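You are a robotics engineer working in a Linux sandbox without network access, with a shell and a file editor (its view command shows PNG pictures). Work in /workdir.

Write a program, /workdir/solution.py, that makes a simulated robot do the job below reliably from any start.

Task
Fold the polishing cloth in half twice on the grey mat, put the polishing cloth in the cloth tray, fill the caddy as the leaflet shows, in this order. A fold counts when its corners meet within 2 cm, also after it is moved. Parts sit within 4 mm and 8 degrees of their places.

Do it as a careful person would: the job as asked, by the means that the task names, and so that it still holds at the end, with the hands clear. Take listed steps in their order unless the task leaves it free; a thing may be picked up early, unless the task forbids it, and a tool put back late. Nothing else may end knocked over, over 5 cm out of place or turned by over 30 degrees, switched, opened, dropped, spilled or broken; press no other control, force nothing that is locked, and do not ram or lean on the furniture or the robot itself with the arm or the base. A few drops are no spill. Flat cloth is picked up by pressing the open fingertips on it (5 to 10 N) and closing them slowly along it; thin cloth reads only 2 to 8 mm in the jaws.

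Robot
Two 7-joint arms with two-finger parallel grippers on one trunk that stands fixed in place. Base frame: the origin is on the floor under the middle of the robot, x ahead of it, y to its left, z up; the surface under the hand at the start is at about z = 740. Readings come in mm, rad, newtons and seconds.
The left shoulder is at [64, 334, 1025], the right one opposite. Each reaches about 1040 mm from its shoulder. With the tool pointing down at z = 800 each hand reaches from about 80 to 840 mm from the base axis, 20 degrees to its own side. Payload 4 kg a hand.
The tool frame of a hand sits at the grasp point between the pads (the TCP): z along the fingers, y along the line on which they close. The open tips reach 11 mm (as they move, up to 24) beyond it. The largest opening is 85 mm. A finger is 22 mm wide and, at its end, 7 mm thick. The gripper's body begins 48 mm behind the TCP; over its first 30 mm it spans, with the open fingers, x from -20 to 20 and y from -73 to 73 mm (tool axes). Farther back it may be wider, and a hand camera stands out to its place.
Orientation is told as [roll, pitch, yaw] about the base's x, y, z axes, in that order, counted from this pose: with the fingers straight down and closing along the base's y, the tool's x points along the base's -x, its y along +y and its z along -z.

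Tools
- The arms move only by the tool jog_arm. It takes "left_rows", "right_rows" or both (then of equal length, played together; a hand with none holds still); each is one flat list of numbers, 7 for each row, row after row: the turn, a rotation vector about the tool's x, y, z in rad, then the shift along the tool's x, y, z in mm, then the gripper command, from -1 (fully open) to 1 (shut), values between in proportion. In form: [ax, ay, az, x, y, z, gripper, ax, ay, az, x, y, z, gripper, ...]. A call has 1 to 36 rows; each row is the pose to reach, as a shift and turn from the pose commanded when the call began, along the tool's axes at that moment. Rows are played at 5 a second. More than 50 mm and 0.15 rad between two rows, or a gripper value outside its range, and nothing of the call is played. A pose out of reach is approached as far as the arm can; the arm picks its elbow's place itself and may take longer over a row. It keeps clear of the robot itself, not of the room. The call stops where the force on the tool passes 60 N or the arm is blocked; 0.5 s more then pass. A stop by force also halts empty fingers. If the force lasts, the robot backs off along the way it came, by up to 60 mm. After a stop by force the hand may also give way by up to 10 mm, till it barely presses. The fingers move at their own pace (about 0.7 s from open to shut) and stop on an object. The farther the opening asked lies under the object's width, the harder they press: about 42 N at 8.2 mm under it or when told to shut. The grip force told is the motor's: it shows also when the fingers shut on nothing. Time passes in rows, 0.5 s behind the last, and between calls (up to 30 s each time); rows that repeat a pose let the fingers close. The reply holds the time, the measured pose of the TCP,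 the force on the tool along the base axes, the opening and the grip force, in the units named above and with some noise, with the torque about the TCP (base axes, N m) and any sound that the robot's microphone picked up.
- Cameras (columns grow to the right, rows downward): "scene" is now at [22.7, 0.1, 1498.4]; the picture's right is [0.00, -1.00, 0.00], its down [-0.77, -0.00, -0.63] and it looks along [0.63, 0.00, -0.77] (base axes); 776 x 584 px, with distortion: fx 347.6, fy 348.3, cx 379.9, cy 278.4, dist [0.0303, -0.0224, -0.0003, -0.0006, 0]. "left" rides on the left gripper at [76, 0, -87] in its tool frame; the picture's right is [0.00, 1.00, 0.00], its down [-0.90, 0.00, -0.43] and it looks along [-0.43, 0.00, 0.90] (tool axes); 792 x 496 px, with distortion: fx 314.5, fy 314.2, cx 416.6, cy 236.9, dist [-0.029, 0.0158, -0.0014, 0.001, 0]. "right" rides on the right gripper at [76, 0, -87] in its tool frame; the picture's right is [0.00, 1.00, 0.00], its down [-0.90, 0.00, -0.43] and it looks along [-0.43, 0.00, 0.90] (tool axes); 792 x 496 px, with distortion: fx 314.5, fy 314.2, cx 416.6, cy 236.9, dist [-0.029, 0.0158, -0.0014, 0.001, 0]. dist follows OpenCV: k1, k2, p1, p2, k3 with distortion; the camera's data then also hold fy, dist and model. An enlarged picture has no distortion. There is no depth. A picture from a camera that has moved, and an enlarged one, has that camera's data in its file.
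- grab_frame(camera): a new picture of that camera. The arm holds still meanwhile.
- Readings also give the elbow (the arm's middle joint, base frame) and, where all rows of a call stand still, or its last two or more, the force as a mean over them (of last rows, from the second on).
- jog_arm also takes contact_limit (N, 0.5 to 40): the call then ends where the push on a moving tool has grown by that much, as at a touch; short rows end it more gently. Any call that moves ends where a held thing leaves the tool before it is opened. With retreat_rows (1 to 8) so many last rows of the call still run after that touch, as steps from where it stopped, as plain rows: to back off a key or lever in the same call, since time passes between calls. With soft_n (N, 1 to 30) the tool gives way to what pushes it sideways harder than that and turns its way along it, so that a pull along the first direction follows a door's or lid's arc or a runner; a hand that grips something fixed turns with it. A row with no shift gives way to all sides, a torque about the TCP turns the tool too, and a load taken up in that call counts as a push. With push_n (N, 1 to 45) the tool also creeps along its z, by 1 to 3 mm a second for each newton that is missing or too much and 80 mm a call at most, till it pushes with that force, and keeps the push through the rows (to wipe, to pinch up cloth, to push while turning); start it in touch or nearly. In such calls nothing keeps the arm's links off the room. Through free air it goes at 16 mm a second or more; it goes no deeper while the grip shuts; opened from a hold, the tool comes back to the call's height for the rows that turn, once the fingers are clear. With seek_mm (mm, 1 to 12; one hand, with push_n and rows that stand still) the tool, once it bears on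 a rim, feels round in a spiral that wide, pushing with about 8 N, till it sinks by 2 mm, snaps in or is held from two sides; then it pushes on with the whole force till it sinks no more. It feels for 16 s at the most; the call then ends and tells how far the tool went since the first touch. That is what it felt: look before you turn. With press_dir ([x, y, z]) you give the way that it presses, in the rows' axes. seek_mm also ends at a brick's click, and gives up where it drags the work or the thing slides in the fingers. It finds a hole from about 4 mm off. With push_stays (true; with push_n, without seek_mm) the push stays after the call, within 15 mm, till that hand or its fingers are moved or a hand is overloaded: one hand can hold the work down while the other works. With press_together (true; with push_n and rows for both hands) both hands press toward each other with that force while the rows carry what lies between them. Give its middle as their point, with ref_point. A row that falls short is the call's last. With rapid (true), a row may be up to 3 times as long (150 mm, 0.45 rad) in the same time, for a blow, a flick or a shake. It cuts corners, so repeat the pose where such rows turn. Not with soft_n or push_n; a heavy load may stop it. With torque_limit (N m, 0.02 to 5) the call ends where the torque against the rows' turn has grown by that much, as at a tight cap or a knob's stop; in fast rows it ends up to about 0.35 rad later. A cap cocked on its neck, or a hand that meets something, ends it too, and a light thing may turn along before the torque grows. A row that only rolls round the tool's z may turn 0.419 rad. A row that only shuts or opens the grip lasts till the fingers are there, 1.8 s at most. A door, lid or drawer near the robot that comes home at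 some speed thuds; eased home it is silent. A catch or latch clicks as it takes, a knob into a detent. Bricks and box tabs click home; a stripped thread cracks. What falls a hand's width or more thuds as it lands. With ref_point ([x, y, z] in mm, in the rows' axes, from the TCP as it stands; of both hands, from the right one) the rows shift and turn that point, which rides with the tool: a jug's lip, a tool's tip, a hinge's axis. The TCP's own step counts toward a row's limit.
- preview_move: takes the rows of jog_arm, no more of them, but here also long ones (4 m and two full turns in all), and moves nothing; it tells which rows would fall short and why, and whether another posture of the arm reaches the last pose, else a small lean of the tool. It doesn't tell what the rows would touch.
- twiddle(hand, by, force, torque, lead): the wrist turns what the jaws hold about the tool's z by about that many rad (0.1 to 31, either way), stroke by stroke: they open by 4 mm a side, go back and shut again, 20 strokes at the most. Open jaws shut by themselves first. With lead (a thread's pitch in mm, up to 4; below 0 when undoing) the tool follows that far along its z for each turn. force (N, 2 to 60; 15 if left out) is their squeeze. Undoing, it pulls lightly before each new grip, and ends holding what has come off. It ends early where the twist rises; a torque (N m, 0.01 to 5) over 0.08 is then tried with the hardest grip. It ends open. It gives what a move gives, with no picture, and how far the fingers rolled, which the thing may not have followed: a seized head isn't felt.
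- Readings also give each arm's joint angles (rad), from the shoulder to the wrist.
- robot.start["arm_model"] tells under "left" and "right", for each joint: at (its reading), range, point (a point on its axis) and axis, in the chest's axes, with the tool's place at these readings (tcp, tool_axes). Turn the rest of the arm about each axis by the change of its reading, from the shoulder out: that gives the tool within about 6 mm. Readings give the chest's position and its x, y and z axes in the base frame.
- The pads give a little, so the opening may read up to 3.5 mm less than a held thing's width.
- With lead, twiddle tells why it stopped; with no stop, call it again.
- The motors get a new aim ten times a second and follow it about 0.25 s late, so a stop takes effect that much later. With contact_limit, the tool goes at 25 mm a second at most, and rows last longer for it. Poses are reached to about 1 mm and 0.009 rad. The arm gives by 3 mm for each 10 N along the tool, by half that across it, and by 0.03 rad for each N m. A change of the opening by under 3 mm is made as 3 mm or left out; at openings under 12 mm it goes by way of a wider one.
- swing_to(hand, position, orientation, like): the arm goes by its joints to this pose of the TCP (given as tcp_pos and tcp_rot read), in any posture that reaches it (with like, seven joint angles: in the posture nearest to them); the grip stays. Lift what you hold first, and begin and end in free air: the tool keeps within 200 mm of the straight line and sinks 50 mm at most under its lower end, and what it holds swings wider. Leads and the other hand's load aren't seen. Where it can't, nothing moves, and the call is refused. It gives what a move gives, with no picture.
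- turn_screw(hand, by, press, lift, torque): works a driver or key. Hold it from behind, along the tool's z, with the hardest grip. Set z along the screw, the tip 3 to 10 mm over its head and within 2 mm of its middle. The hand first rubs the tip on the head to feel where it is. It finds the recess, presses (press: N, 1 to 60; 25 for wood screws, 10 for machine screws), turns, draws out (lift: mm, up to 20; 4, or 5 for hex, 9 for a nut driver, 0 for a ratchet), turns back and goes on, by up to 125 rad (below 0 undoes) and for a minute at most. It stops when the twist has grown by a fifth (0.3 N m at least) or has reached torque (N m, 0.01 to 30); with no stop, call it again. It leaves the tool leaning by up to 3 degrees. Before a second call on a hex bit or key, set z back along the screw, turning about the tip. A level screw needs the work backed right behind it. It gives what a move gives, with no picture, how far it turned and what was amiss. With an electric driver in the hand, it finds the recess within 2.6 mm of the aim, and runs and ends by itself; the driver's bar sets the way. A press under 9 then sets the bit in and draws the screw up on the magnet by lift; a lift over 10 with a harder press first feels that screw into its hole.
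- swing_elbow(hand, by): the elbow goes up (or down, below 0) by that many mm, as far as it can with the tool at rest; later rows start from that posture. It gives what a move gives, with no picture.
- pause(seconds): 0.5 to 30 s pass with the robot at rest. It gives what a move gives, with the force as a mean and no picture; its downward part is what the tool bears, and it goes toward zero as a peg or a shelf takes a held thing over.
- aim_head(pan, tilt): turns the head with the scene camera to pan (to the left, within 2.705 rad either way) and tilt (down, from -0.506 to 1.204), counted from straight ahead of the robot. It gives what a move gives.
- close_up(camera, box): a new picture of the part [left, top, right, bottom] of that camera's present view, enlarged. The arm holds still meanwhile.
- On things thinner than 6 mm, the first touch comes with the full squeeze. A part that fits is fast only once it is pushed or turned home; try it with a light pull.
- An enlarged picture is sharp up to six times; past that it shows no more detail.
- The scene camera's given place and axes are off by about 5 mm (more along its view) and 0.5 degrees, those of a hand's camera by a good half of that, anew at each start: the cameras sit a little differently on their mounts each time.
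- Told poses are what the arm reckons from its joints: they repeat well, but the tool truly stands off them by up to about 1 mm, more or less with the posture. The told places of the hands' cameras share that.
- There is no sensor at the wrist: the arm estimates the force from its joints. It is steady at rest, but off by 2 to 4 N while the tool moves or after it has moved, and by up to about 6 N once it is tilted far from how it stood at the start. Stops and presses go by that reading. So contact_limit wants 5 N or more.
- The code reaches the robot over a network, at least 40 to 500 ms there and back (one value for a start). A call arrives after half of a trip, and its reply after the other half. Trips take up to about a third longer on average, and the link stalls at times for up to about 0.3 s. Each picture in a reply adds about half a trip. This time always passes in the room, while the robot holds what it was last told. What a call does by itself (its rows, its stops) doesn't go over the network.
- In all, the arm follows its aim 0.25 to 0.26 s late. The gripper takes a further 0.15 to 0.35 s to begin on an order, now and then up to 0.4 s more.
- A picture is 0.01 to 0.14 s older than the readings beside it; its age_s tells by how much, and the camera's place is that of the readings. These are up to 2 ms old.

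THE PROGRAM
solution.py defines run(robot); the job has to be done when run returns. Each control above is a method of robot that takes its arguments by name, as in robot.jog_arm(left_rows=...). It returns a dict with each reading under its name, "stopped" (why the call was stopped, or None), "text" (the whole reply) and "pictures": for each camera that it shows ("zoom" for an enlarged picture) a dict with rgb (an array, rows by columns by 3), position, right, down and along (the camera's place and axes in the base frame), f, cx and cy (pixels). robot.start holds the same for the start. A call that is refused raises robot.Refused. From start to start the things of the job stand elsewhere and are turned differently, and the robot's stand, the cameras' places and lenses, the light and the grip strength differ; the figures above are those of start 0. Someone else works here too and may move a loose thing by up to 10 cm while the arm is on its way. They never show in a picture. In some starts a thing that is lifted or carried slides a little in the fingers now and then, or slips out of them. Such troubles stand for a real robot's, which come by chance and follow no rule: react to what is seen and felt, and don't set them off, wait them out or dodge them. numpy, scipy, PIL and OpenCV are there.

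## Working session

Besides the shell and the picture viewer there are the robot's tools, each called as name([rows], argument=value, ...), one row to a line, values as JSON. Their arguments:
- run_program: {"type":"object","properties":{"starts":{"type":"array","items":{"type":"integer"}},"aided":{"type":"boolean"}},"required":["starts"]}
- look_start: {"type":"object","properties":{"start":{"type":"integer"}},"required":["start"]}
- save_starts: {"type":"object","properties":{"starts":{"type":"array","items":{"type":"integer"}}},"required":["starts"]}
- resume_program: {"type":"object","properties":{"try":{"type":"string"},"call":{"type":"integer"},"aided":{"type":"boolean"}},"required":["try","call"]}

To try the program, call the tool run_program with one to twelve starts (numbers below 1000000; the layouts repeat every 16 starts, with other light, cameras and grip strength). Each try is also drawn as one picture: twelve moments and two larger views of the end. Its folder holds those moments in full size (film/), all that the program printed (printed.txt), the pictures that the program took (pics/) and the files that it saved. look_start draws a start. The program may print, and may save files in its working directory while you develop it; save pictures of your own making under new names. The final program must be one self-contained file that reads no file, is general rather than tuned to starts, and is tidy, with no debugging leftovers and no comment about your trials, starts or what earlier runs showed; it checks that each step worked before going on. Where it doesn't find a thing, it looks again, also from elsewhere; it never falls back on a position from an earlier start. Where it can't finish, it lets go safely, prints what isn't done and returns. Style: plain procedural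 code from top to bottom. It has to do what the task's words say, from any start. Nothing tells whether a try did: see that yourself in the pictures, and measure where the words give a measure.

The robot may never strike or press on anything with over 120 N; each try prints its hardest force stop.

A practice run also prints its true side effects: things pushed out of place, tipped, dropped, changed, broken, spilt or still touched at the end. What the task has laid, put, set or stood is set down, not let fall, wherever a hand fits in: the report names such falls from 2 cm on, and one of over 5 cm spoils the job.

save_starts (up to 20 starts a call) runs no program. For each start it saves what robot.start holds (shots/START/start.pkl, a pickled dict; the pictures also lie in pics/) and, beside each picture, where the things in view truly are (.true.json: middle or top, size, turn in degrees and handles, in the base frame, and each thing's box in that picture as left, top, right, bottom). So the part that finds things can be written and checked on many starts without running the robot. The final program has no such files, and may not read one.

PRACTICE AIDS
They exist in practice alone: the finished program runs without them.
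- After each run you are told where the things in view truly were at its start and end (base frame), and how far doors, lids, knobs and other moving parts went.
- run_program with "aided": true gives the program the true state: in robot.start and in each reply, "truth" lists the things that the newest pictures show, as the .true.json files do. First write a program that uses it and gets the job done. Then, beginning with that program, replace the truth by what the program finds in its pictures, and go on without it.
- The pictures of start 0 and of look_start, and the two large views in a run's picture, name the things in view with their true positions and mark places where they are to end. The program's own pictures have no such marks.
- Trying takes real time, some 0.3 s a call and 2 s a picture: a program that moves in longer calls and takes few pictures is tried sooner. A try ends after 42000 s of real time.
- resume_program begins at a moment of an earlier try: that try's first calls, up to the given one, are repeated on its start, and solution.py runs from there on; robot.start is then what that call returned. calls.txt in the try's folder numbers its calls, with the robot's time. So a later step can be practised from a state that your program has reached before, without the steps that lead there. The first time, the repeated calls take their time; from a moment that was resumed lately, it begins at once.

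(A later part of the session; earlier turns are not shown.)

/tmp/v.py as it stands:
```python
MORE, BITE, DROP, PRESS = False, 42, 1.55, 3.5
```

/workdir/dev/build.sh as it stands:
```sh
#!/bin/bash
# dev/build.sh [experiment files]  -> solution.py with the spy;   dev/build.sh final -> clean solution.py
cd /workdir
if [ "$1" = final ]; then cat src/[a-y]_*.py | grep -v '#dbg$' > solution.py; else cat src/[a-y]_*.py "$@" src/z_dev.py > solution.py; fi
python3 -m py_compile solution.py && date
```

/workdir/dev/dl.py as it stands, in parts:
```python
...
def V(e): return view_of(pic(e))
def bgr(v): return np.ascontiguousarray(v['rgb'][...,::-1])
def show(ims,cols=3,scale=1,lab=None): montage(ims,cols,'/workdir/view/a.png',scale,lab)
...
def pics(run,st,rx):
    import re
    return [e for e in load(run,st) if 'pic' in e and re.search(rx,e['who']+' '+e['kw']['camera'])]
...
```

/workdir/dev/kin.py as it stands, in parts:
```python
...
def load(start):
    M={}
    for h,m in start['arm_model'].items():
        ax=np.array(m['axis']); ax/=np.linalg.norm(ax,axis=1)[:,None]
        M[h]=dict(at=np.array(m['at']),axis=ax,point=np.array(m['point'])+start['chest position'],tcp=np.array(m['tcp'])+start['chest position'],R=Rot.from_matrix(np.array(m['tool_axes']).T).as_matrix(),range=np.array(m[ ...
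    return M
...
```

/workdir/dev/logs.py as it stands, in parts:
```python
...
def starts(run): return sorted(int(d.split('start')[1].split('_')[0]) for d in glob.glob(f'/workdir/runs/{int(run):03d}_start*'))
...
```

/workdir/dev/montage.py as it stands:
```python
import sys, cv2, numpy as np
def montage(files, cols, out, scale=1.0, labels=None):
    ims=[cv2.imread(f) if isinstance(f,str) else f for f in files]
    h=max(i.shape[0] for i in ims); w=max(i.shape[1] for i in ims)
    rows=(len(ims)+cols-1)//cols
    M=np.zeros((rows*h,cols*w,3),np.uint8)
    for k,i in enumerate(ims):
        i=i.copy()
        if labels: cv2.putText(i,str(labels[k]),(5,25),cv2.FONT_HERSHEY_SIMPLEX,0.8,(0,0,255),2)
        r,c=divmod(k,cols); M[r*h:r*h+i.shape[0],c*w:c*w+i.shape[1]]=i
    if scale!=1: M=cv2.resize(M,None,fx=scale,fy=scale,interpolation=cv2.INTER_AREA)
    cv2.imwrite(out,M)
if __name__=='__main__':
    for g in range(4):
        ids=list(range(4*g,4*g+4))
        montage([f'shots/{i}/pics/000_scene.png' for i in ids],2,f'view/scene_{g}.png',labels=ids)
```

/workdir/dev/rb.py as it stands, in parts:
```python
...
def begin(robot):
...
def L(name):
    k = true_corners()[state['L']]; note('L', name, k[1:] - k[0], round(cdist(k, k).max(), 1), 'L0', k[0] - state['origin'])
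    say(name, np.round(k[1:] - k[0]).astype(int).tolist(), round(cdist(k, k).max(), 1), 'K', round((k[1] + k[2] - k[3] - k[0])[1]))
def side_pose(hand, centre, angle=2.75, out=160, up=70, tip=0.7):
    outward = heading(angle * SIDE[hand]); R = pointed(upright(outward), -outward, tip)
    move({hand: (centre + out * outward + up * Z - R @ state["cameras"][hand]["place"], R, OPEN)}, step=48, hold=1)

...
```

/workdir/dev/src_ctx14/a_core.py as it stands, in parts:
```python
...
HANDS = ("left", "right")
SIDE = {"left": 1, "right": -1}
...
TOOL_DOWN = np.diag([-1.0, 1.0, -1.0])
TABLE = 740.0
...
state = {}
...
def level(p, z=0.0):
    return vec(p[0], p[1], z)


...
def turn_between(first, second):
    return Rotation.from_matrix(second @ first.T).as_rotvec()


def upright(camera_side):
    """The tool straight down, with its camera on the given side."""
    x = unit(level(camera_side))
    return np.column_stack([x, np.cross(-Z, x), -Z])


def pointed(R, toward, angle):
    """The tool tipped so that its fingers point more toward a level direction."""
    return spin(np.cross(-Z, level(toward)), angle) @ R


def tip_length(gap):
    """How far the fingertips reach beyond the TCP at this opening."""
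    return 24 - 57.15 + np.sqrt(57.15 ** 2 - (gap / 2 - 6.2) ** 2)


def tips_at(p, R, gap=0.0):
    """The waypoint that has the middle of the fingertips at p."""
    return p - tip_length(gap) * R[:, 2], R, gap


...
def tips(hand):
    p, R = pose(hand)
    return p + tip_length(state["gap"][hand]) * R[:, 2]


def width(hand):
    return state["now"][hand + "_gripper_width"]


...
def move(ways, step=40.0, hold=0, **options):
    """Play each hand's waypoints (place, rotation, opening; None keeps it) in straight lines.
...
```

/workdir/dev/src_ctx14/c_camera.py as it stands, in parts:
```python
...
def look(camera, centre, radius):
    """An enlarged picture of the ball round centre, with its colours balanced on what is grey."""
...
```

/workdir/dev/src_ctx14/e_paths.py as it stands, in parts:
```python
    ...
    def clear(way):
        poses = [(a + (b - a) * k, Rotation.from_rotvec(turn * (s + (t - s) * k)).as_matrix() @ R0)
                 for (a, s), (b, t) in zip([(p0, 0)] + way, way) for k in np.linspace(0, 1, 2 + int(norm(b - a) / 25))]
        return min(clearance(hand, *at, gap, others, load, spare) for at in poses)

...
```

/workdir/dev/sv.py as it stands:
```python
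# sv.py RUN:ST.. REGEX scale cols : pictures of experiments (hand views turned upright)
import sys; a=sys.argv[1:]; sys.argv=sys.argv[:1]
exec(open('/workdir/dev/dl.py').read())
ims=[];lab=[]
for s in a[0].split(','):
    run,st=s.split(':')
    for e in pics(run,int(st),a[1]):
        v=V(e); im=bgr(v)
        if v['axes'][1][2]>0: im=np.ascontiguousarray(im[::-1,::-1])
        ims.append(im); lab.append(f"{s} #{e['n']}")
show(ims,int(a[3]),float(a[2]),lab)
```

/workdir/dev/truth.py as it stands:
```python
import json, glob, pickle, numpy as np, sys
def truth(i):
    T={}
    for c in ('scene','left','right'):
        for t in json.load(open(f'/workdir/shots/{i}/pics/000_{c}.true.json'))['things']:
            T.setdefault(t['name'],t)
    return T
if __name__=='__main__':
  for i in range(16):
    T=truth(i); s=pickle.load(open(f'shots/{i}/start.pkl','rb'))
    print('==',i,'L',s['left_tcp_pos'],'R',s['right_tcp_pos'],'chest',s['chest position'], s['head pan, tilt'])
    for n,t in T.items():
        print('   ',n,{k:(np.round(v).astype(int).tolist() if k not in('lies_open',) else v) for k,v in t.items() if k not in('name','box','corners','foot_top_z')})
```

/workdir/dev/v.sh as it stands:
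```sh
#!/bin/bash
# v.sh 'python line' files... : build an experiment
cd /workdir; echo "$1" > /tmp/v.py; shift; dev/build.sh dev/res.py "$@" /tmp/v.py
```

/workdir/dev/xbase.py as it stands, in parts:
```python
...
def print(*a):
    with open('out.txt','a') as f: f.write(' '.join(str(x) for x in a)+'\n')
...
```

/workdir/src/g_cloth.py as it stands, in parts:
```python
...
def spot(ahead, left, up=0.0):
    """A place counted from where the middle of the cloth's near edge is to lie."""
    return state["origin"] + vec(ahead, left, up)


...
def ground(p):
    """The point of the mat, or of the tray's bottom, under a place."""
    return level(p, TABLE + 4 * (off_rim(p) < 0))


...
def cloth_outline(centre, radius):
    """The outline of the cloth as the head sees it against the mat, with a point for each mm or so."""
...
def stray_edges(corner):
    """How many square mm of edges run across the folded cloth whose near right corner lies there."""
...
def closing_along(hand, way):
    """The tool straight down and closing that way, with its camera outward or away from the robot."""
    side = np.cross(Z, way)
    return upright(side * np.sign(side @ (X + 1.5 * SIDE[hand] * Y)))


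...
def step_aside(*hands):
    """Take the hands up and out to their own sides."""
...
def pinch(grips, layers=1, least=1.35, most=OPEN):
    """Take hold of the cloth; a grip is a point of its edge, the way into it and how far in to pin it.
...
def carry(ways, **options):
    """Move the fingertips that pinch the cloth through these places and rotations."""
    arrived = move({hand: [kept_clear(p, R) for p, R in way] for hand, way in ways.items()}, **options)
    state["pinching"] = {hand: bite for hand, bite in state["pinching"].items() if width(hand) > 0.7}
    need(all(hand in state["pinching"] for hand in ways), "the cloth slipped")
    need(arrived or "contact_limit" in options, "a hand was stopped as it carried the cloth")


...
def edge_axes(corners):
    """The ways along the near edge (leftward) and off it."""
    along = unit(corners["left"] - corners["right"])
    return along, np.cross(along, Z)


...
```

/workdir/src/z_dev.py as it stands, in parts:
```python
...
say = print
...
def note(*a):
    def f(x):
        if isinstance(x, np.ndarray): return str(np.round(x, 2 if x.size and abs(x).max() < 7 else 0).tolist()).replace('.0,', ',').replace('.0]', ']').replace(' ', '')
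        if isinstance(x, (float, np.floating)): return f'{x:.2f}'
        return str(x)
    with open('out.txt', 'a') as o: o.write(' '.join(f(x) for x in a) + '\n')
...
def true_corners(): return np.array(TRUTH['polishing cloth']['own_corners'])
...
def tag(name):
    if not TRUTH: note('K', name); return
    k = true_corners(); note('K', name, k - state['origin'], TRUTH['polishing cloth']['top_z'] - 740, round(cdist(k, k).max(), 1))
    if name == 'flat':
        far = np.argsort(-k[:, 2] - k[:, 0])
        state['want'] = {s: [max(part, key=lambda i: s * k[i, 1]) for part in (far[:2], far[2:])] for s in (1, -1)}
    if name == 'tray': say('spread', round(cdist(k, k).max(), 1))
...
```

View /workdir/view/a.png

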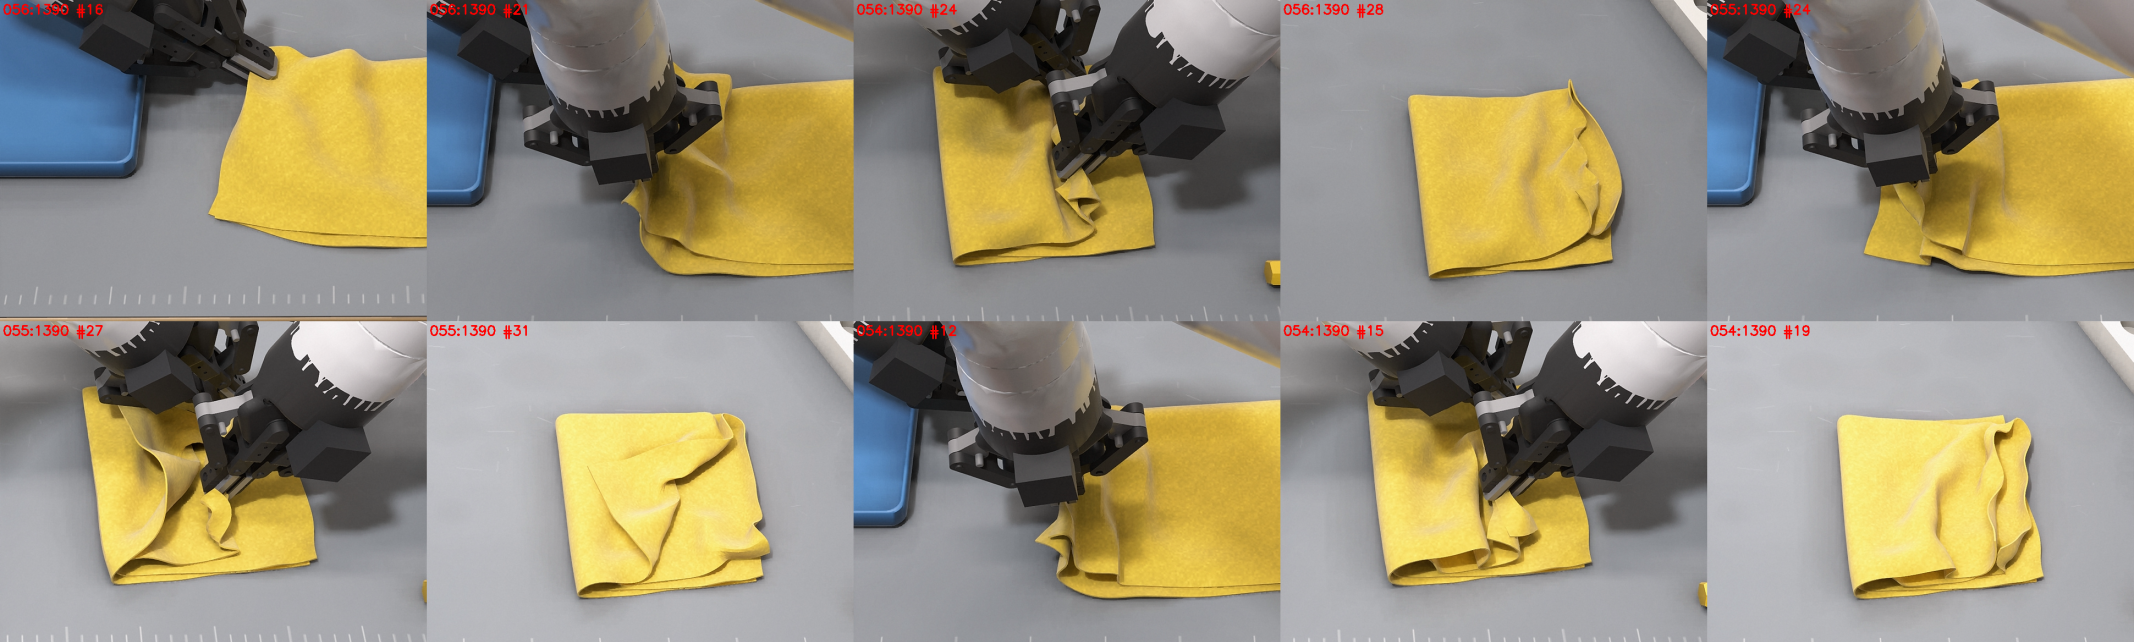

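```bash
cd /workdir; cat > dev/r13.py <<'EOF'

def report(name):
    say(name, 'flap', stray_edges(state['c']), [l.split()[1:] for l in open('out.txt') if l[:2] in ('W ', 'F ')]); L(name)
def experiment(robot):
    st, l, r = begin(robot)
    corners = {p['hand']: p['low'] for p in (l, r)}; state['c'] = corners['right']; beyond = 4.5
    along, back = edge_axes(corners)
    step_aside(*HANDS)
    outline = cloth_outline(spot(80, 0), 200); L('before')
    def rim(end, ahead):
        points = outline[np.abs((outline - corners[end]) @ back - ahead) < 6]
        return corners[end] + ahead * back + SIDE[end] * np.max(SIDE[end] * (points - corners[end]) @ along) * along
    pinch({"right": (rim("left", AHEAD), -along, BITE)}, layers=2, least=3, most=8.5)
    p, R = tips('right'), state['aim']['right'][1]
    end = corners["right"] + (AHEAD - 6) * back + ((corners["left"] - tips("right")) @ along + 13 - beyond) * along
    last = pointed(upright(back), along, 0.36)
    def ways(steps):
        return {'right': [(level(p, TABLE) + share * (end - level(p, TABLE)) + up * Z, Rotation.from_rotvec(turn_between(R, last) * share).as_matrix() @ R) for share, up in steps]}
    carry(ways([(0.1, 38)]), step=30, hold=1)
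    look('scene', spot(80, 60), 150); tag('lifted')
    carry(ways(((0.3, 74), (0.5, 90), (0.7, 76))), step=30, hold=1)
    look('scene', spot(80, 0), 150); tag('mid')
    carry(ways(((0.88, 45), (1, 17))), step=30, hold=1)
    look('scene', spot(80, -60), 120); tag('landed'); L('landed')
    move({'right': (state["aim"]['right'][0] + 3 * Z, None, 26)}, hold=1)
    state["pinching"].clear()
    wiped = state["aim"]['right'][0] - 46 * along - 6 * Z
    move({"right": [(wiped,), (wiped + 60 * Z,)]}, step=15)
    report('wiped')
EOF
dev/v.sh "AHEAD, BITE, DROP, PRESS = 74, 42, 1.2, 2.0" dev/rb.py dev/r13.py
```

```text
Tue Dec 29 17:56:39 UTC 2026
```

resume_program(try="042_start1390", call=89, aided=true)

```text
start 1390: the program ran to its end; ended at 202 s after 20 calls; force stops 0; side effects: none; picture: runs/057_start1390/film.png
truly, at the start (base frame, mm): polishing cloth middle [563.0, -33.0, 759.0], its own corners [[649.0, -15.0, 743.0], [618.0, -108.0, 742.0], [484.0, -33.0, 741.0], [527.0, 87.0, 741.0]], 28% lying open; grey mat top [698.0, -85.0, 740.0], turned -90.0 degrees; tray top [568.0, 250.0, 744.0], turned -90.0 degrees; four-hole caddy middle [666.0, -343.0, 754.0], turned 112.0 degrees; cleaner bottle middle [579.0, -508.0, 796.0], turned 113.0 degrees; dust blower middle [503.0, -362.0, 804.0], turned 32.0 degrees; swab tube middle [458.0, -501.0, 782.0], turned 83.0 degrees; lens brush middle [427.0, -301.0, 748.0], turned 107.0 degrees; cloth tray middle [568.0, 250.0, 751.0], turned -90.0 degrees
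truly, at the end (base frame, mm): polishing cloth middle [476.0, -114.0, 747.0], its own corners [[434.0, -199.0, 746.0], [417.0, -229.0, 747.0], [416.0, -227.0, 742.0], [394.0, 15.0, 748.0]], 35% lying open; grey mat top [698.0, -85.0, 740.0], turned -90.0 degrees; tray top [568.0, 250.0, 744.0], turned -90.0 degrees; four-hole caddy middle [666.0, -343.0, 754.0], turned 112.0 degrees; cleaner bottle middle [579.0, -508.0, 796.0], turned 113.0 degrees; dust blower middle [503.0, -362.0, 804.0], turned 32.0 degrees; swab tube middle [458.0, -501.0, 782.0], turned 83.0 degrees; lens brush middle [392.0, -363.0, 748.0], turned 90.0 degrees; cloth tray middle [568.0, 250.0, 751.0], turned -90.0 degrees; scrap tray middle [638.0, 480.0, 754.0], turned -90.0 degrees
before [[2, -6, 4], [-22, 300, 2], [-25, 307, -1]] 314.2 K -13
landed [[1, -2, 5], [10, 73, 47], [-21, 241, 5]] 244.0 K -170
wiped flap 806 [['4.10'], ['2', '2.90'], ['3.60'], ['2', '3.60']]
wiped [[1, -2, 5], [18, 28, 4], [-22, 242, 6]] 245.1 K -216
```

```bash
cd /workdir; python3 dev/sv.py 057:1390 '^(stray.*|experiment.*|cloth_outline.*) scene' 0.7 3; grep -v '^#' runs/057_start1390/out.txt | cut -c1-200
```

```text
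truth [[-8,144,4],[16,-162,6],[14,-156,2],[-11,151,1]]
L before [[2,-6,4],[-22,300,2],[-25,307,-1]] 314.20 L0 [14,-156,2]
F 4.10
W 2 2.90
F 3.60
W 2 3.60
K lifted [[18,123,63],[15,-158,7],[14,-156,2],[9,149,1]] 63.00 307.10
K mid [[22,-16,106],[15,-158,7],[14,-156,2],[11,140,22]] 106.00 298.40
K landed [[24,-83,49],[15,-158,7],[14,-156,2],[-7,85,7]] 49.00 244.00
L landed [[1,-2,5],[10,73,47],[-21,241,5]] 244.00 L0 [14,-156,2]
flap 806
K flap [[32,-128,6],[15,-158,7],[14,-156,2],[-8,86,8]] 44.00 245.10
L wiped [[1,-2,5],[18,28,4],[-22,242,6]] 245.10 L0 [14,-156,2]
```

View /workdir/view/a.png

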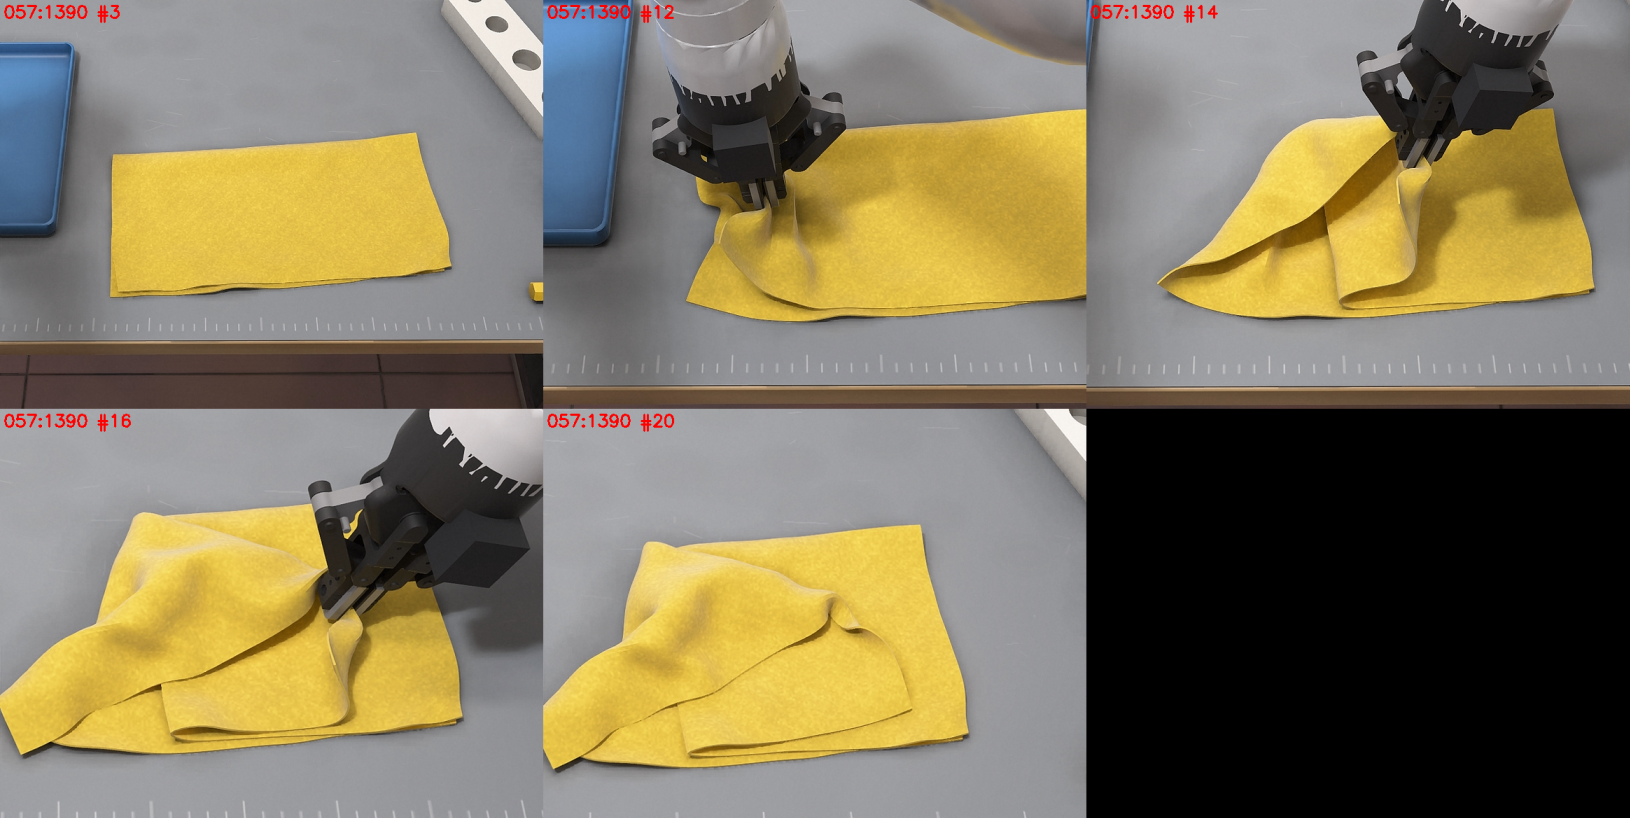

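```bash
cd /workdir; cat > dev/r14.py <<'EOF'

def slow(hand, edge, inward, bite, drop, press, watch=None, stages=(), spare=12):
    R, gap = closing_along(hand, inward), bite + spare
    def at(opening, height=0):
        tilt = min(drop / (opening + 7), 0.15)
        return tips_at(ground(edge) + (bite - opening / 2) * inward + (height - press + (opening / 2 + 7) * tilt) * Z, pointed(R, inward, tilt), opening)
    move({hand: [at(gap, 100), at(gap, 26)]}, step=48)
    move({hand: at(gap)}, step=6, hold=1, contact_limit=35)
    f = [state['now'][hand + '_wrist_force'][2]]
    if watch: look(watch, edge + 25 * inward + 8 * Z, 55)
    todo = list(np.arange(gap - 3.2, 12, -3.2)) + [0]
    for stage in (*stages, -1):
        part = [o for o in todo if o > stage]; todo = [o for o in todo if o <= stage]
        move({hand: [at(o) for o in part]}, hold=2); f.append(np.round(state['now'][hand + '_wrist_force']).astype(int).tolist()[1:])
        if watch: look(watch, edge + 25 * inward + 8 * Z, 55); tag('stage')
    say(hand, 'F', *f, 'W', width(hand)); state['pinching'][hand] = bite
def setup(robot):
    global corners, along, back, outline, depth
    st, l, r = begin(robot)
    corners = {p['hand']: p['low'] for p in (l, r)}; state['c'] = corners['right']
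    along, back = edge_axes(corners)
    step_aside(*HANDS)
    outline = cloth_outline(spot(80, 0), 200)
    depth = np.max(((outline - corners["left"]) @ back)[(corners["left"] - outline) @ along < 60], initial=0) - 7
def rim(end, ahead):
    points = outline[np.abs((outline - corners[end]) @ back - ahead) < 6]
    return corners[end] + ahead * back + SIDE[end] * np.max(SIDE[end] * (points - corners[end]) @ along) * along
def lifted(hand, inward, which):
    carry({hand: [(tips(hand) + 60 * Z + 15 * inward, state['aim'][hand][1])]}, step=30, hold=1)
    look('scene', tips(hand) - 30 * Z, 110); k = true_corners()[state['L']]; say('  lifted', np.round(k[which] - tips(hand)).astype(int).tolist(), width(hand))
EOF
cat > dev/r15.py <<'EOF'

def experiment(robot):
    setup(robot)
    e = rim('left', 64); note('rim', e - state['origin'])
    side_pose('left', e - 20 * along, angle=2.6)
    slow('right', e, -along, BITE, DROP, PRESS, 'left', (41, 34, 25, 12))
    lifted('right', -along, [2, 3]); look('left', tips('right') - 20 * Z, 70)
EOF
dev/v.sh "BITE, DROP, PRESS = 46, 3.3, 3.5" dev/rb.py dev/r14.py dev/r15.py
```

```text
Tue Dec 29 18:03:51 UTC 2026
```

resume_program(try="042_start1390", call=89, aided=true)

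```text
start 1390: the program ran to its end; ended at 200 s after 20 calls; force stops 0; side effects: cl cloth is still touched; picture: runs/058_start1390/film.png
truly, at the start (base frame, mm): polishing cloth middle [563.0, -33.0, 759.0], its own corners [[649.0, -15.0, 743.0], [618.0, -108.0, 742.0], [484.0, -33.0, 741.0], [527.0, 87.0, 741.0]], 28% lying open; grey mat top [698.0, -85.0, 740.0], turned -90.0 degrees; tray top [568.0, 250.0, 744.0], turned -90.0 degrees; four-hole caddy middle [666.0, -343.0, 754.0], turned 112.0 degrees; cleaner bottle middle [579.0, -508.0, 796.0], turned 113.0 degrees; dust blower middle [503.0, -362.0, 804.0], turned 32.0 degrees; swab tube middle [458.0, -501.0, 782.0], turned 83.0 degrees; lens brush middle [427.0, -301.0, 748.0], turned 107.0 degrees; cloth tray middle [568.0, 250.0, 751.0], turned -90.0 degrees
truly, at the end (base frame, mm): polishing cloth middle [475.0, -79.0, 750.0], its own corners [[411.0, 58.0, 800.0], [418.0, -233.0, 746.0], [416.0, -227.0, 742.0], [394.0, 57.0, 741.0]], 46% lying open; tray top [568.0, 250.0, 744.0], turned -90.0 degrees; four-hole caddy middle [666.0, -343.0, 754.0], turned 112.0 degrees; cleaner bottle middle [579.0, -508.0, 796.0], turned 113.0 degrees; dust blower middle [503.0, -362.0, 804.0], turned 32.0 degrees; lens brush middle [392.0, -363.0, 748.0], turned 90.0 degrees; cloth tray middle [568.0, 250.0, 751.0], turned -90.0 degrees
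right F 14.7 [3, 3] [5, 3] [7, 3] [4, 5] [5, 5] W 2.9
  lifted [[-51, 32, -1], [-68, 31, -60]] 2.9
```

```bash
cd /workdir; python3 dev/sv.py 058:1390 '^(slow.*|lifted.*|experiment.*) (scene|left)' 0.65 4; grep -v '^#' runs/058_start1390/out.txt | cut -c1-200
```

```text
truth [[-8,144,4],[16,-162,6],[14,-156,2],[-11,151,1]]
rim [53,154,0]
K stage [[-8,144,4],[16,-162,6],[14,-156,2],[-11,151,1]] 11.00 314.20
K stage [[-8,142,7],[16,-162,6],[14,-156,2],[-11,151,1]] 10.00 314.20
K stage [[-7,140,9],[16,-162,6],[14,-156,2],[-8,149,1]] 14.00 312.00
K stage [[-10,132,6],[16,-162,6],[14,-156,2],[-9,135,1]] 21.00 298.10
K stage [[-2,136,9],[16,-162,6],[14,-156,2],[-6,128,1]] 24.00 298.60
```

View /workdir/view/a.png

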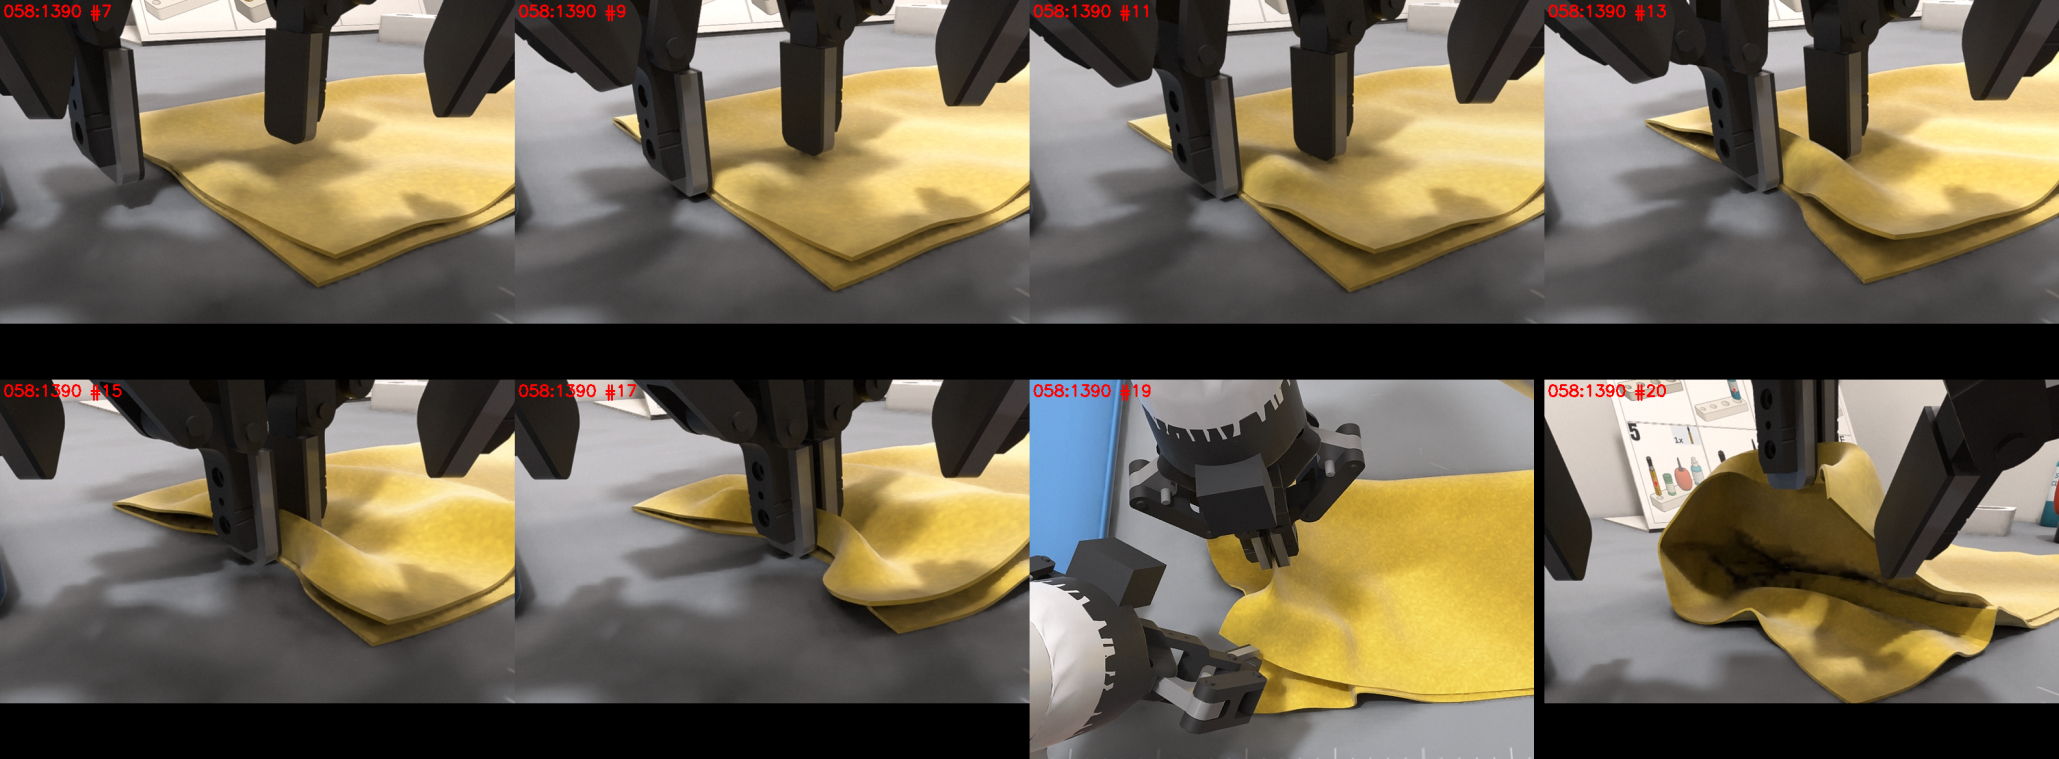

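```bash
cd /workdir; cat > /tmp/tq.py <<'EOF'
import sys; a=sys.argv[1:]; sys.argv=sys.argv[:1]
exec(open('/workdir/dev/dl.py').read())
for s in a:
  run,st=s.split(':')
  for e in load(run,int(st)):
    if e['name']=='jog_arm' and e['who'].startswith(('slow','sweep')):
        r=e['r']
        for h in HANDS:
            if h+'_rows' in e['kw']:
                R=Rotation.from_euler('xyz',r[h+'_tcp_rot']).as_matrix()@TOOL_DOWN; w=r[h+'_gripper_width']; t=np.array(r[h+'_tcp_pos'])+tip_length(w)*R[:,2]
                print(s,e['n'],h[0],'w',w,'tip',np.round(t-[0,0,740],1),'F',r[h+'_wrist_force'],'T',r[h+'_ft_torque'],'tilt',np.round(R[:2,2],3), 'g', r[h+'_finger_force'])
EOF
python3 /tmp/tq.py 058:1390 057:1390 056:1390; python3 - <<'EOF'
import sys; sys.argv=sys.argv[:1]
exec(open('/workdir/dev/dl.py').read())
P=pics('058',1390,'^slow')
ims=[cv2.resize(bgr(V(e))[::-1,::-1][130:400,60:560].copy(),None,fx=2,fy=2,interpolation=cv2.INTER_CUBIC) for e in P[:4]]
show(ims,2,0.8,['a','b','c','d'])
EOF
```

```text
058:1390 5 r w 58.0 tip [457.9  65.8  26.2] F [-0.5, 0.0, 6.0] T [-0.01, 0.0, -0.16] tilt [ 0.002 -0.042] g 0.1
058:1390 6 r w 58.7 tip [463.1  68.1   7.3] F [8.1, 1.2, 14.7] T [0.53, 0.74, -0.61] tilt [ 0.004 -0.021] g 1.9
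058:1390 8 r w 42.8 tip [462.   60.2   1.9] F [6.8, 2.6, 3.1] T [0.15, 0.17, -0.6] tilt [ 0.006 -0.054] g 1.6
058:1390 10 r w 36.4 tip [461.3  58.3   1. ] F [7.4, 5.0, 3.1] T [-0.22, 0.32, -0.41] tilt [ 0.009 -0.067] g 1.5
058:1390 12 r w 26.3 tip [460.8  53.5   1. ] F [5.7, 6.9, 2.8] T [-0.5, 0.12, -0.5] tilt [ 0.008 -0.087] g 1.9
058:1390 14 r w 11.5 tip [458.4  46.5   0.7] F [-0.1, 4.0, 5.4] T [-0.15, 0.04, -0.11] tilt [ 0.009 -0.14 ] g 0.5
058:1390 16 r w 2.9 tip [459.   41.3   0.5] F [0.0, 5.2, 5.0] T [-0.28, 0.03, -0.19] tilt [ 0.013 -0.142] g 5.6
057:1390 4 r w 56.2 tip [466.7  69.3  24. ] F [0.7, 0.5, 0.0] T [-0.04, 0.2, -0.16] tilt [-0.001 -0.037] g 0.1
057:1390 5 r w 56.5 tip [466.8  69.2  -0.5] F [0.6, -1.0, 4.1] T [0.08, 0.16, 0.01] tilt [ 0.001 -0.035] g 0.0
057:1390 6 r w 2.9 tip [4.696e+02 4.420e+01 3.000e-01] F [1.1, 4.7, 6.3] T [-0.14, 0.27, -0.31] tilt [ 0.018 -0.143] g 16.3
057:1390 8 r w 58.7 tip [467.  67.  24.] F [1.8, 1.9, 0.9] T [-0.1, 0.32, -0.11] tilt [ 0.002 -0.049] g 0.0
057:1390 9 r w 59.0 tip [ 4.666e+02  6.790e+01 -3.000e-01] F [-1.4, -1.5, 3.6] T [0.28, 0.16, -0.08] tilt [ 0.002 -0.046] g 0.0
057:1390 10 r w 3.6 tip [4.70e+02 4.11e+01 3.00e-01] F [0.1, 5.3, 1.9] T [-0.36, -0.05, -0.13] tilt [ 0.019 -0.155] g 9.1
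056:1390 4 l w 58.3 tip [525.2  72.7  23. ] F [-0.5, -0.4, 2.7] T [0.07, -0.04, 0.06] tilt [ 0.006 -0.049] g 0.0
056:1390 5 l w 58.7 tip [525.6  71.8   1.3] F [-1.5, -0.3, 8.5] T [0.46, 0.06, 0.12] tilt [ 0.006 -0.044] g 1.9
056:1390 6 l w 3.2 tip [530.2  45.7   1.4] F [-1.7, 2.6, 10.9] T [0.24, -0.13, 0.0] tilt [ 0.024 -0.148] g 11.6
056:1390 8 l w 61.2 tip [525.9  70.6  24. ] F [0.3, -1.8, 0.8] T [0.32, -0.02, 0.14] tilt [ 0.013 -0.062] g 0.0
056:1390 9 l w 61.9 tip [525.4  70.8   1.9] F [-1.2, -0.7, 8.2] T [0.46, 0.18, 0.05] tilt [ 0.013 -0.058] g 2.1
056:1390 10 l w 4.0 tip [530.3  42.9   1.5] F [-0.7, 3.7, 10.9] T [0.29, -0.06, -0.02] tilt [ 0.021 -0.158] g 3.2
056:1390 12 l w 64.1 tip [526.   69.4  24.4] F [0.1, -1.1, 0.7] T [0.24, -0.01, 0.04] tilt [ 0.012 -0.072] g 0.2
056:1390 13 l w 64.4 tip [525.6  69.4   2.3] F [-2.3, -0.2, 8.3] T [0.43, 0.01, 0.09] tilt [ 0.009 -0.067] g 2.4
056:1390 14 l w 4.3 tip [531.3  40.4   1.6] F [0.4, 4.0, 9.5] T [0.32, -0.11, -0.04] tilt [ 0.027 -0.179] g 3.8
056:1390 17 r w 56.2 tip [456.4  69.1  23.7] F [0.4, 0.6, 0.0] T [0.08, 0.08, 0.04] tilt [ 0.15  -0.033] g 0.1
056:1390 18 r w 56.5 tip [456.4  69.7   1.2] F [0.6, 0.2, 6.0] T [0.17, 0.18, 0.03] tilt [ 0.148 -0.026] g 1.0
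056:1390 19 r w 4.0 tip [459.8  44.9   1.3] F [-1.4, 5.2, 5.1] T [-0.07, 0.05, -0.12] tilt [ 0.162 -0.12 ] g 11.1
```

View /workdir/view/a.png

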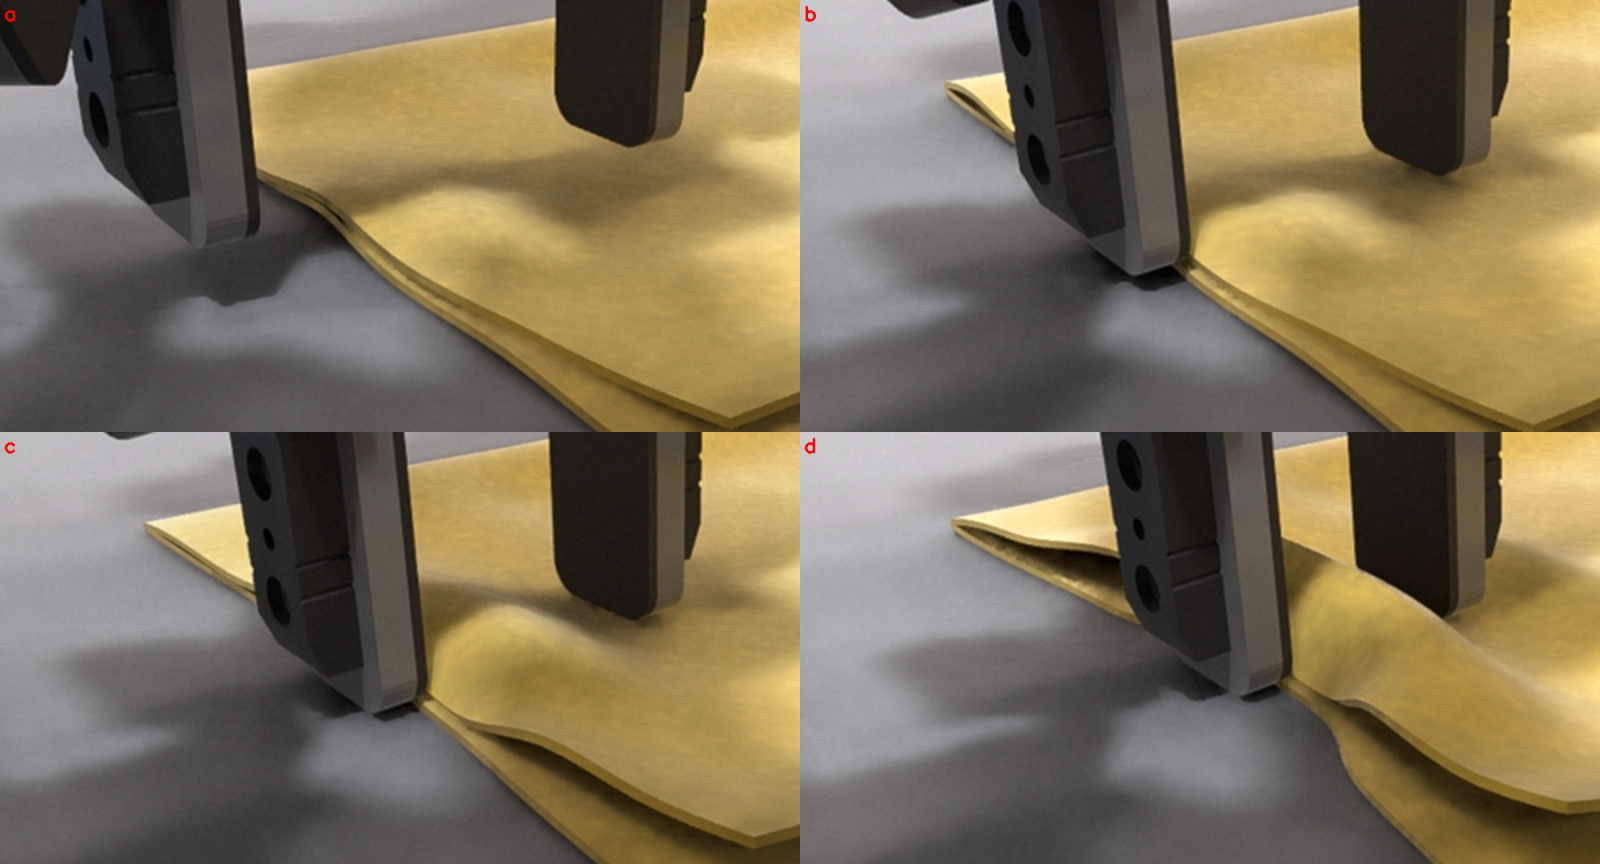

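```bash
cd /workdir; cat > /tmp/tq2.py <<'EOF'
import sys; a=sys.argv[1:]; sys.argv=sys.argv[:1]
exec(open('/workdir/dev/dl.py').read())
for run in a:
 for st in starts(run):
  L=load(run,st); last={}
  for i,e in enumerate(L):
    if e['name']!='jog_arm': continue
    r=e['r']
    for h in HANDS:
        if h+'_rows' not in e['kw']: continue
        R=Rotation.from_euler('xyz',r[h+'_tcp_rot']).as_matrix()@TOOL_DOWN; w=r[h+'_gripper_width']; t=np.array(r[h+'_tcp_pos'])+tip_length(w)*R[:,2]
        F,T=np.array(r[h+'_wrist_force']),np.array(r[h+'_ft_torque'])
        if e['who'].startswith('sweep') and 'contact_limit' in e['kw'] and h in last:
            n=L[i+1]['r']; y=R[:,1]*np.sign(-R[2,1]) # toward the lower (outer) finger
            dF,dT=F-last[h][0],T-last[h][1]; ax=np.cross(level(y),Z)
            R2=Rotation.from_euler('xyz',n[h+'_tcp_rot']).as_matrix()@TOOL_DOWN; w2=n[h+'_gripper_width']; t2=np.array(n[h+'_tcp_pos'])+tip_length(w2)*R2[:,2]
            if 'fold_again' in e['who'] or 'draw' in e['who'] or st%3==0:
              print(run,st,e['n'],h[0],e['who'].split('<')[2][:10],'w',w,'z',round(t[2]-740,1),'tilt',round(-y[2],3),'lean',round(abs(R[2,0]),2),'Fz',round(dF[2],1),'T',round(dT@ax,2),'| W',w2,'z',round(t2[2]-740,1),round(n[h+'_wrist_force'][2]-last[h][0][2],1))
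        last[h]=(F,T)
EOF
python3 /tmp/tq2.py 042
```

```text
042 1377 54 r take_near_ w 45.5 z 1.5 tilt 0.025 lean 0.0 Fz 7.9 T -0.16 | W 2.0 z 2.6 11.0
042 1377 58 l take_near_ w 50.8 z 2.1 tilt 0.026 lean 0.0 Fz 7.4 T -0.07 | W 3.3 z 3.2 10.2
042 1377 67 r pinch_tips w 44.4 z 0.9 tilt 0.023 lean 0.0 Fz 3.7 T -0.48 | W 2.4 z 1.7 6.5
042 1377 78 l pinch_tips w 50.8 z 0.4 tilt 0.021 lean 0.0 Fz 3.4 T 0.04 | W 2.9 z 1.5 5.6
042 1377 123 l fold_again w 54.8 z 1.9 tilt 0.065 lean 0.0 Fz 3.7 T -0.01 | W 5.9 z 1.4 8.1
042 1377 127 r fold_again w 54.8 z 3.6 tilt 0.067 lean 0.15 Fz 2.4 T 0.3 | W 5.3 z 2.6 5.8
042 1377 151 l draw_into_ w 44.9 z 1.6 tilt 0.07 lean 0.0 Fz 4.8 T 0.02 | W 12.1 z 2.4 9.6
042 1378 166 l fold_again w 54.8 z 1.9 tilt 0.065 lean 0.0 Fz 2.4 T 0.03 | W 3.5 z 1.6 6.8
042 1378 170 r fold_again w 54.8 z 5.8 tilt 0.062 lean 0.17 Fz 5.5 T 0.18 | W 9.7 z 2.7 5.3
042 1378 174 r fold_again w 52.4 z 5.6 tilt 0.077 lean 0.16 Fz 6.4 T 0.34 | W 9.2 z 3.2 4.5
042 1378 178 r fold_again w 49.1 z 5.2 tilt 0.092 lean 0.17 Fz 5.4 T 0.07 | W 10.5 z 3.0 4.9
042 1379 125 l fold_again w 54.5 z 2.1 tilt 0.065 lean 0.0 Fz 4.4 T 0.32 | W 11.6 z 1.5 5.5
042 1379 129 r fold_again w 55.5 z 4.0 tilt 0.065 lean 0.15 Fz 5.3 T 0.09 | W 4.0 z 3.7 6.4
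042 1379 172 l fold_again w 54.8 z 2.1 tilt 0.066 lean 0.0 Fz 4.5 T 0.13 | W 6.0 z 1.6 8.1
042 1379 176 r fold_again w 58.4 z 4.2 tilt 0.066 lean 0.15 Fz 3.8 T 0.34 | W 11.6 z 3.5 4.5
042 1379 180 r fold_again w 56.0 z 4.3 tilt 0.077 lean 0.15 Fz 4.3 T -0.01 | W 4.4 z 3.6 5.3
042 1379 224 l draw_into_ w 44.4 z 2.0 tilt 0.066 lean 0.0 Fz 5.8 T -0.09 | W 10.8 z 3.3 8.0
042 1380 47 r take_near_ w 45.2 z 1.7 tilt 0.021 lean 0.0 Fz 3.5 T -0.14 | W 2.0 z 2.8 8.6
042 1380 51 l take_near_ w 51.3 z 1.1 tilt 0.014 lean 0.0 Fz 5.9 T -0.14 | W 2.0 z 1.8 9.2
042 1380 60 r pinch_tips w 43.9 z 0.4 tilt 0.019 lean 0.0 Fz 5.6 T -0.31 | W 2.7 z 1.1 7.7
042 1380 71 l pinch_tips w 51.7 z 1.1 tilt 0.016 lean 0.0 Fz 5.3 T -0.45 | W 2.4 z 1.9 7.5
042 1380 128 l fold_again w 54.7 z 2.6 tilt 0.068 lean 0.0 Fz 8.2 T 0.36 | W 10.9 z 1.7 7.3
042 1380 132 r fold_again w 55.1 z 3.2 tilt 0.062 lean 0.15 Fz 5.0 T 0.4 | W 7.1 z 2.6 4.2
042 1380 156 l draw_into_ w 43.9 z 3.1 tilt 0.066 lean 0.1 Fz 4.9 T 0.45 | W 11.2 z 4.0 9.0
042 1381 122 l fold_again w 54.8 z 2.0 tilt 0.064 lean 0.0 Fz 3.4 T -0.04 | W 6.4 z 1.5 6.4
042 1381 126 r fold_again w 55.6 z 4.1 tilt 0.064 lean 0.15 Fz 5.4 T 0.27 | W 4.4 z 4.0 5.8
042 1381 150 l draw_into_ w 44.0 z 1.7 tilt 0.068 lean 0.0 Fz 4.4 T -0.19 | W 7.6 z 2.6 8.1
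042 1382 134 l fold_again w 54.9 z 2.2 tilt 0.063 lean 0.0 Fz 5.4 T 0.36 | W 6.7 z 2.6 8.5
042 1382 138 r fold_again w 55.2 z 3.3 tilt 0.067 lean 0.15 Fz 4.8 T 0.38 | W 3.9 z 3.2 5.1
042 1382 172 l draw_into_ w 44.8 z 2.3 tilt 0.066 lean 0.0 Fz 4.9 T 0.15 | W 3.1 z 2.9 9.3
042 1383 65 r take_near_ w 45.6 z 2.1 tilt 0.021 lean 0.0 Fz 8.7 T -0.57 | W 3.1 z 3.1 11.9
042 1383 69 l take_near_ w 50.8 z 3.7 tilt 0.023 lean 0.0 Fz 8.9 T -0.0 | W 2.7 z 3.8 11.2
042 1383 78 r pinch_tips w 44.3 z 0.8 tilt 0.017 lean 0.0 Fz 4.9 T -0.35 | W 2.1 z 1.8 7.5
042 1383 89 l pinch_tips w 51.7 z 0.9 tilt 0.014 lean 0.01 Fz 8.1 T 0.11 | W 2.1 z 1.8 12.2
042 1383 125 l fold_again w 54.4 z 2.2 tilt 0.065 lean 0.01 Fz 4.2 T -0.17 | W 8.0 z 1.5 8.8
042 1383 129 r fold_again w 55.6 z 6.5 tilt 0.057 lean 0.18 Fz 10.7 T 0.38 | W 3.6 z 3.4 5.7
042 1384 137 l fold_again w 54.8 z 2.8 tilt 0.065 lean 0.0 Fz 7.7 T 0.23 | W 9.3 z 2.1 6.7
042 1384 141 r fold_again w 55.1 z 3.3 tilt 0.062 lean 0.16 Fz 3.8 T 0.31 | W 4.1 z 4.0 7.1
042 1384 178 l draw_into_ w 44.7 z 2.5 tilt 0.066 lean 0.0 Fz 7.5 T 0.06 | W 7.5 z 5.1 13.7
042 1385 144 l fold_again w 54.5 z 1.4 tilt 0.06 lean 0.0 Fz 4.7 T 0.3 | W 4.1 z 1.2 6.9
042 1385 148 r fold_again w 55.7 z 3.0 tilt 0.064 lean 0.15 Fz 5.2 T 0.54 | W 3.6 z 2.2 6.1
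042 1385 205 l draw_into_ w 43.9 z 1.4 tilt 0.063 lean 0.0 Fz 6.6 T -0.33 | W 6.5 z 2.1 13.3
042 1387 157 l fold_again w 54.4 z 2.3 tilt 0.072 lean 0.0 Fz 6.2 T 0.14 | W 6.0 z 1.8 9.4
042 1387 161 r fold_again w 56.0 z 3.9 tilt 0.065 lean 0.15 Fz 4.5 T 0.02 | W 3.6 z 3.2 5.1
042 1387 208 l draw_into_ w 44.8 z 1.9 tilt 0.071 lean 0.0 Fz 3.7 T 0.08 | W 7.2 z 2.8 7.2
042 1388 130 l fold_again w 54.1 z 2.6 tilt 0.065 lean 0.0 Fz 5.5 T 0.42 | W 2.9 z 3.3 9.0
042 1388 134 r fold_again w 55.1 z 3.1 tilt 0.069 lean 0.15 Fz 3.5 T 0.25 | W 3.1 z 3.1 3.7
042 1388 171 l draw_into_ w 44.7 z 2.5 tilt 0.07 lean 0.0 Fz 5.0 T -0.12 | W 6.8 z 3.7 8.3
042 1390 92 l fold_again w 54.7 z 1.8 tilt 0.068 lean 0.0 Fz 6.2 T 0.39 | W 4.7 z 1.4 7.5
042 1390 96 r fold_again w 55.1 z 2.5 tilt 0.069 lean 0.15 Fz 2.8 T 0.14 | W 4.3 z 2.3 1.2
042 1390 160 l draw_into_ w 43.6 z 1.6 tilt 0.072 lean 0.0 Fz 6.0 T -0.18 | W 2.9 z 2.8 8.9
```

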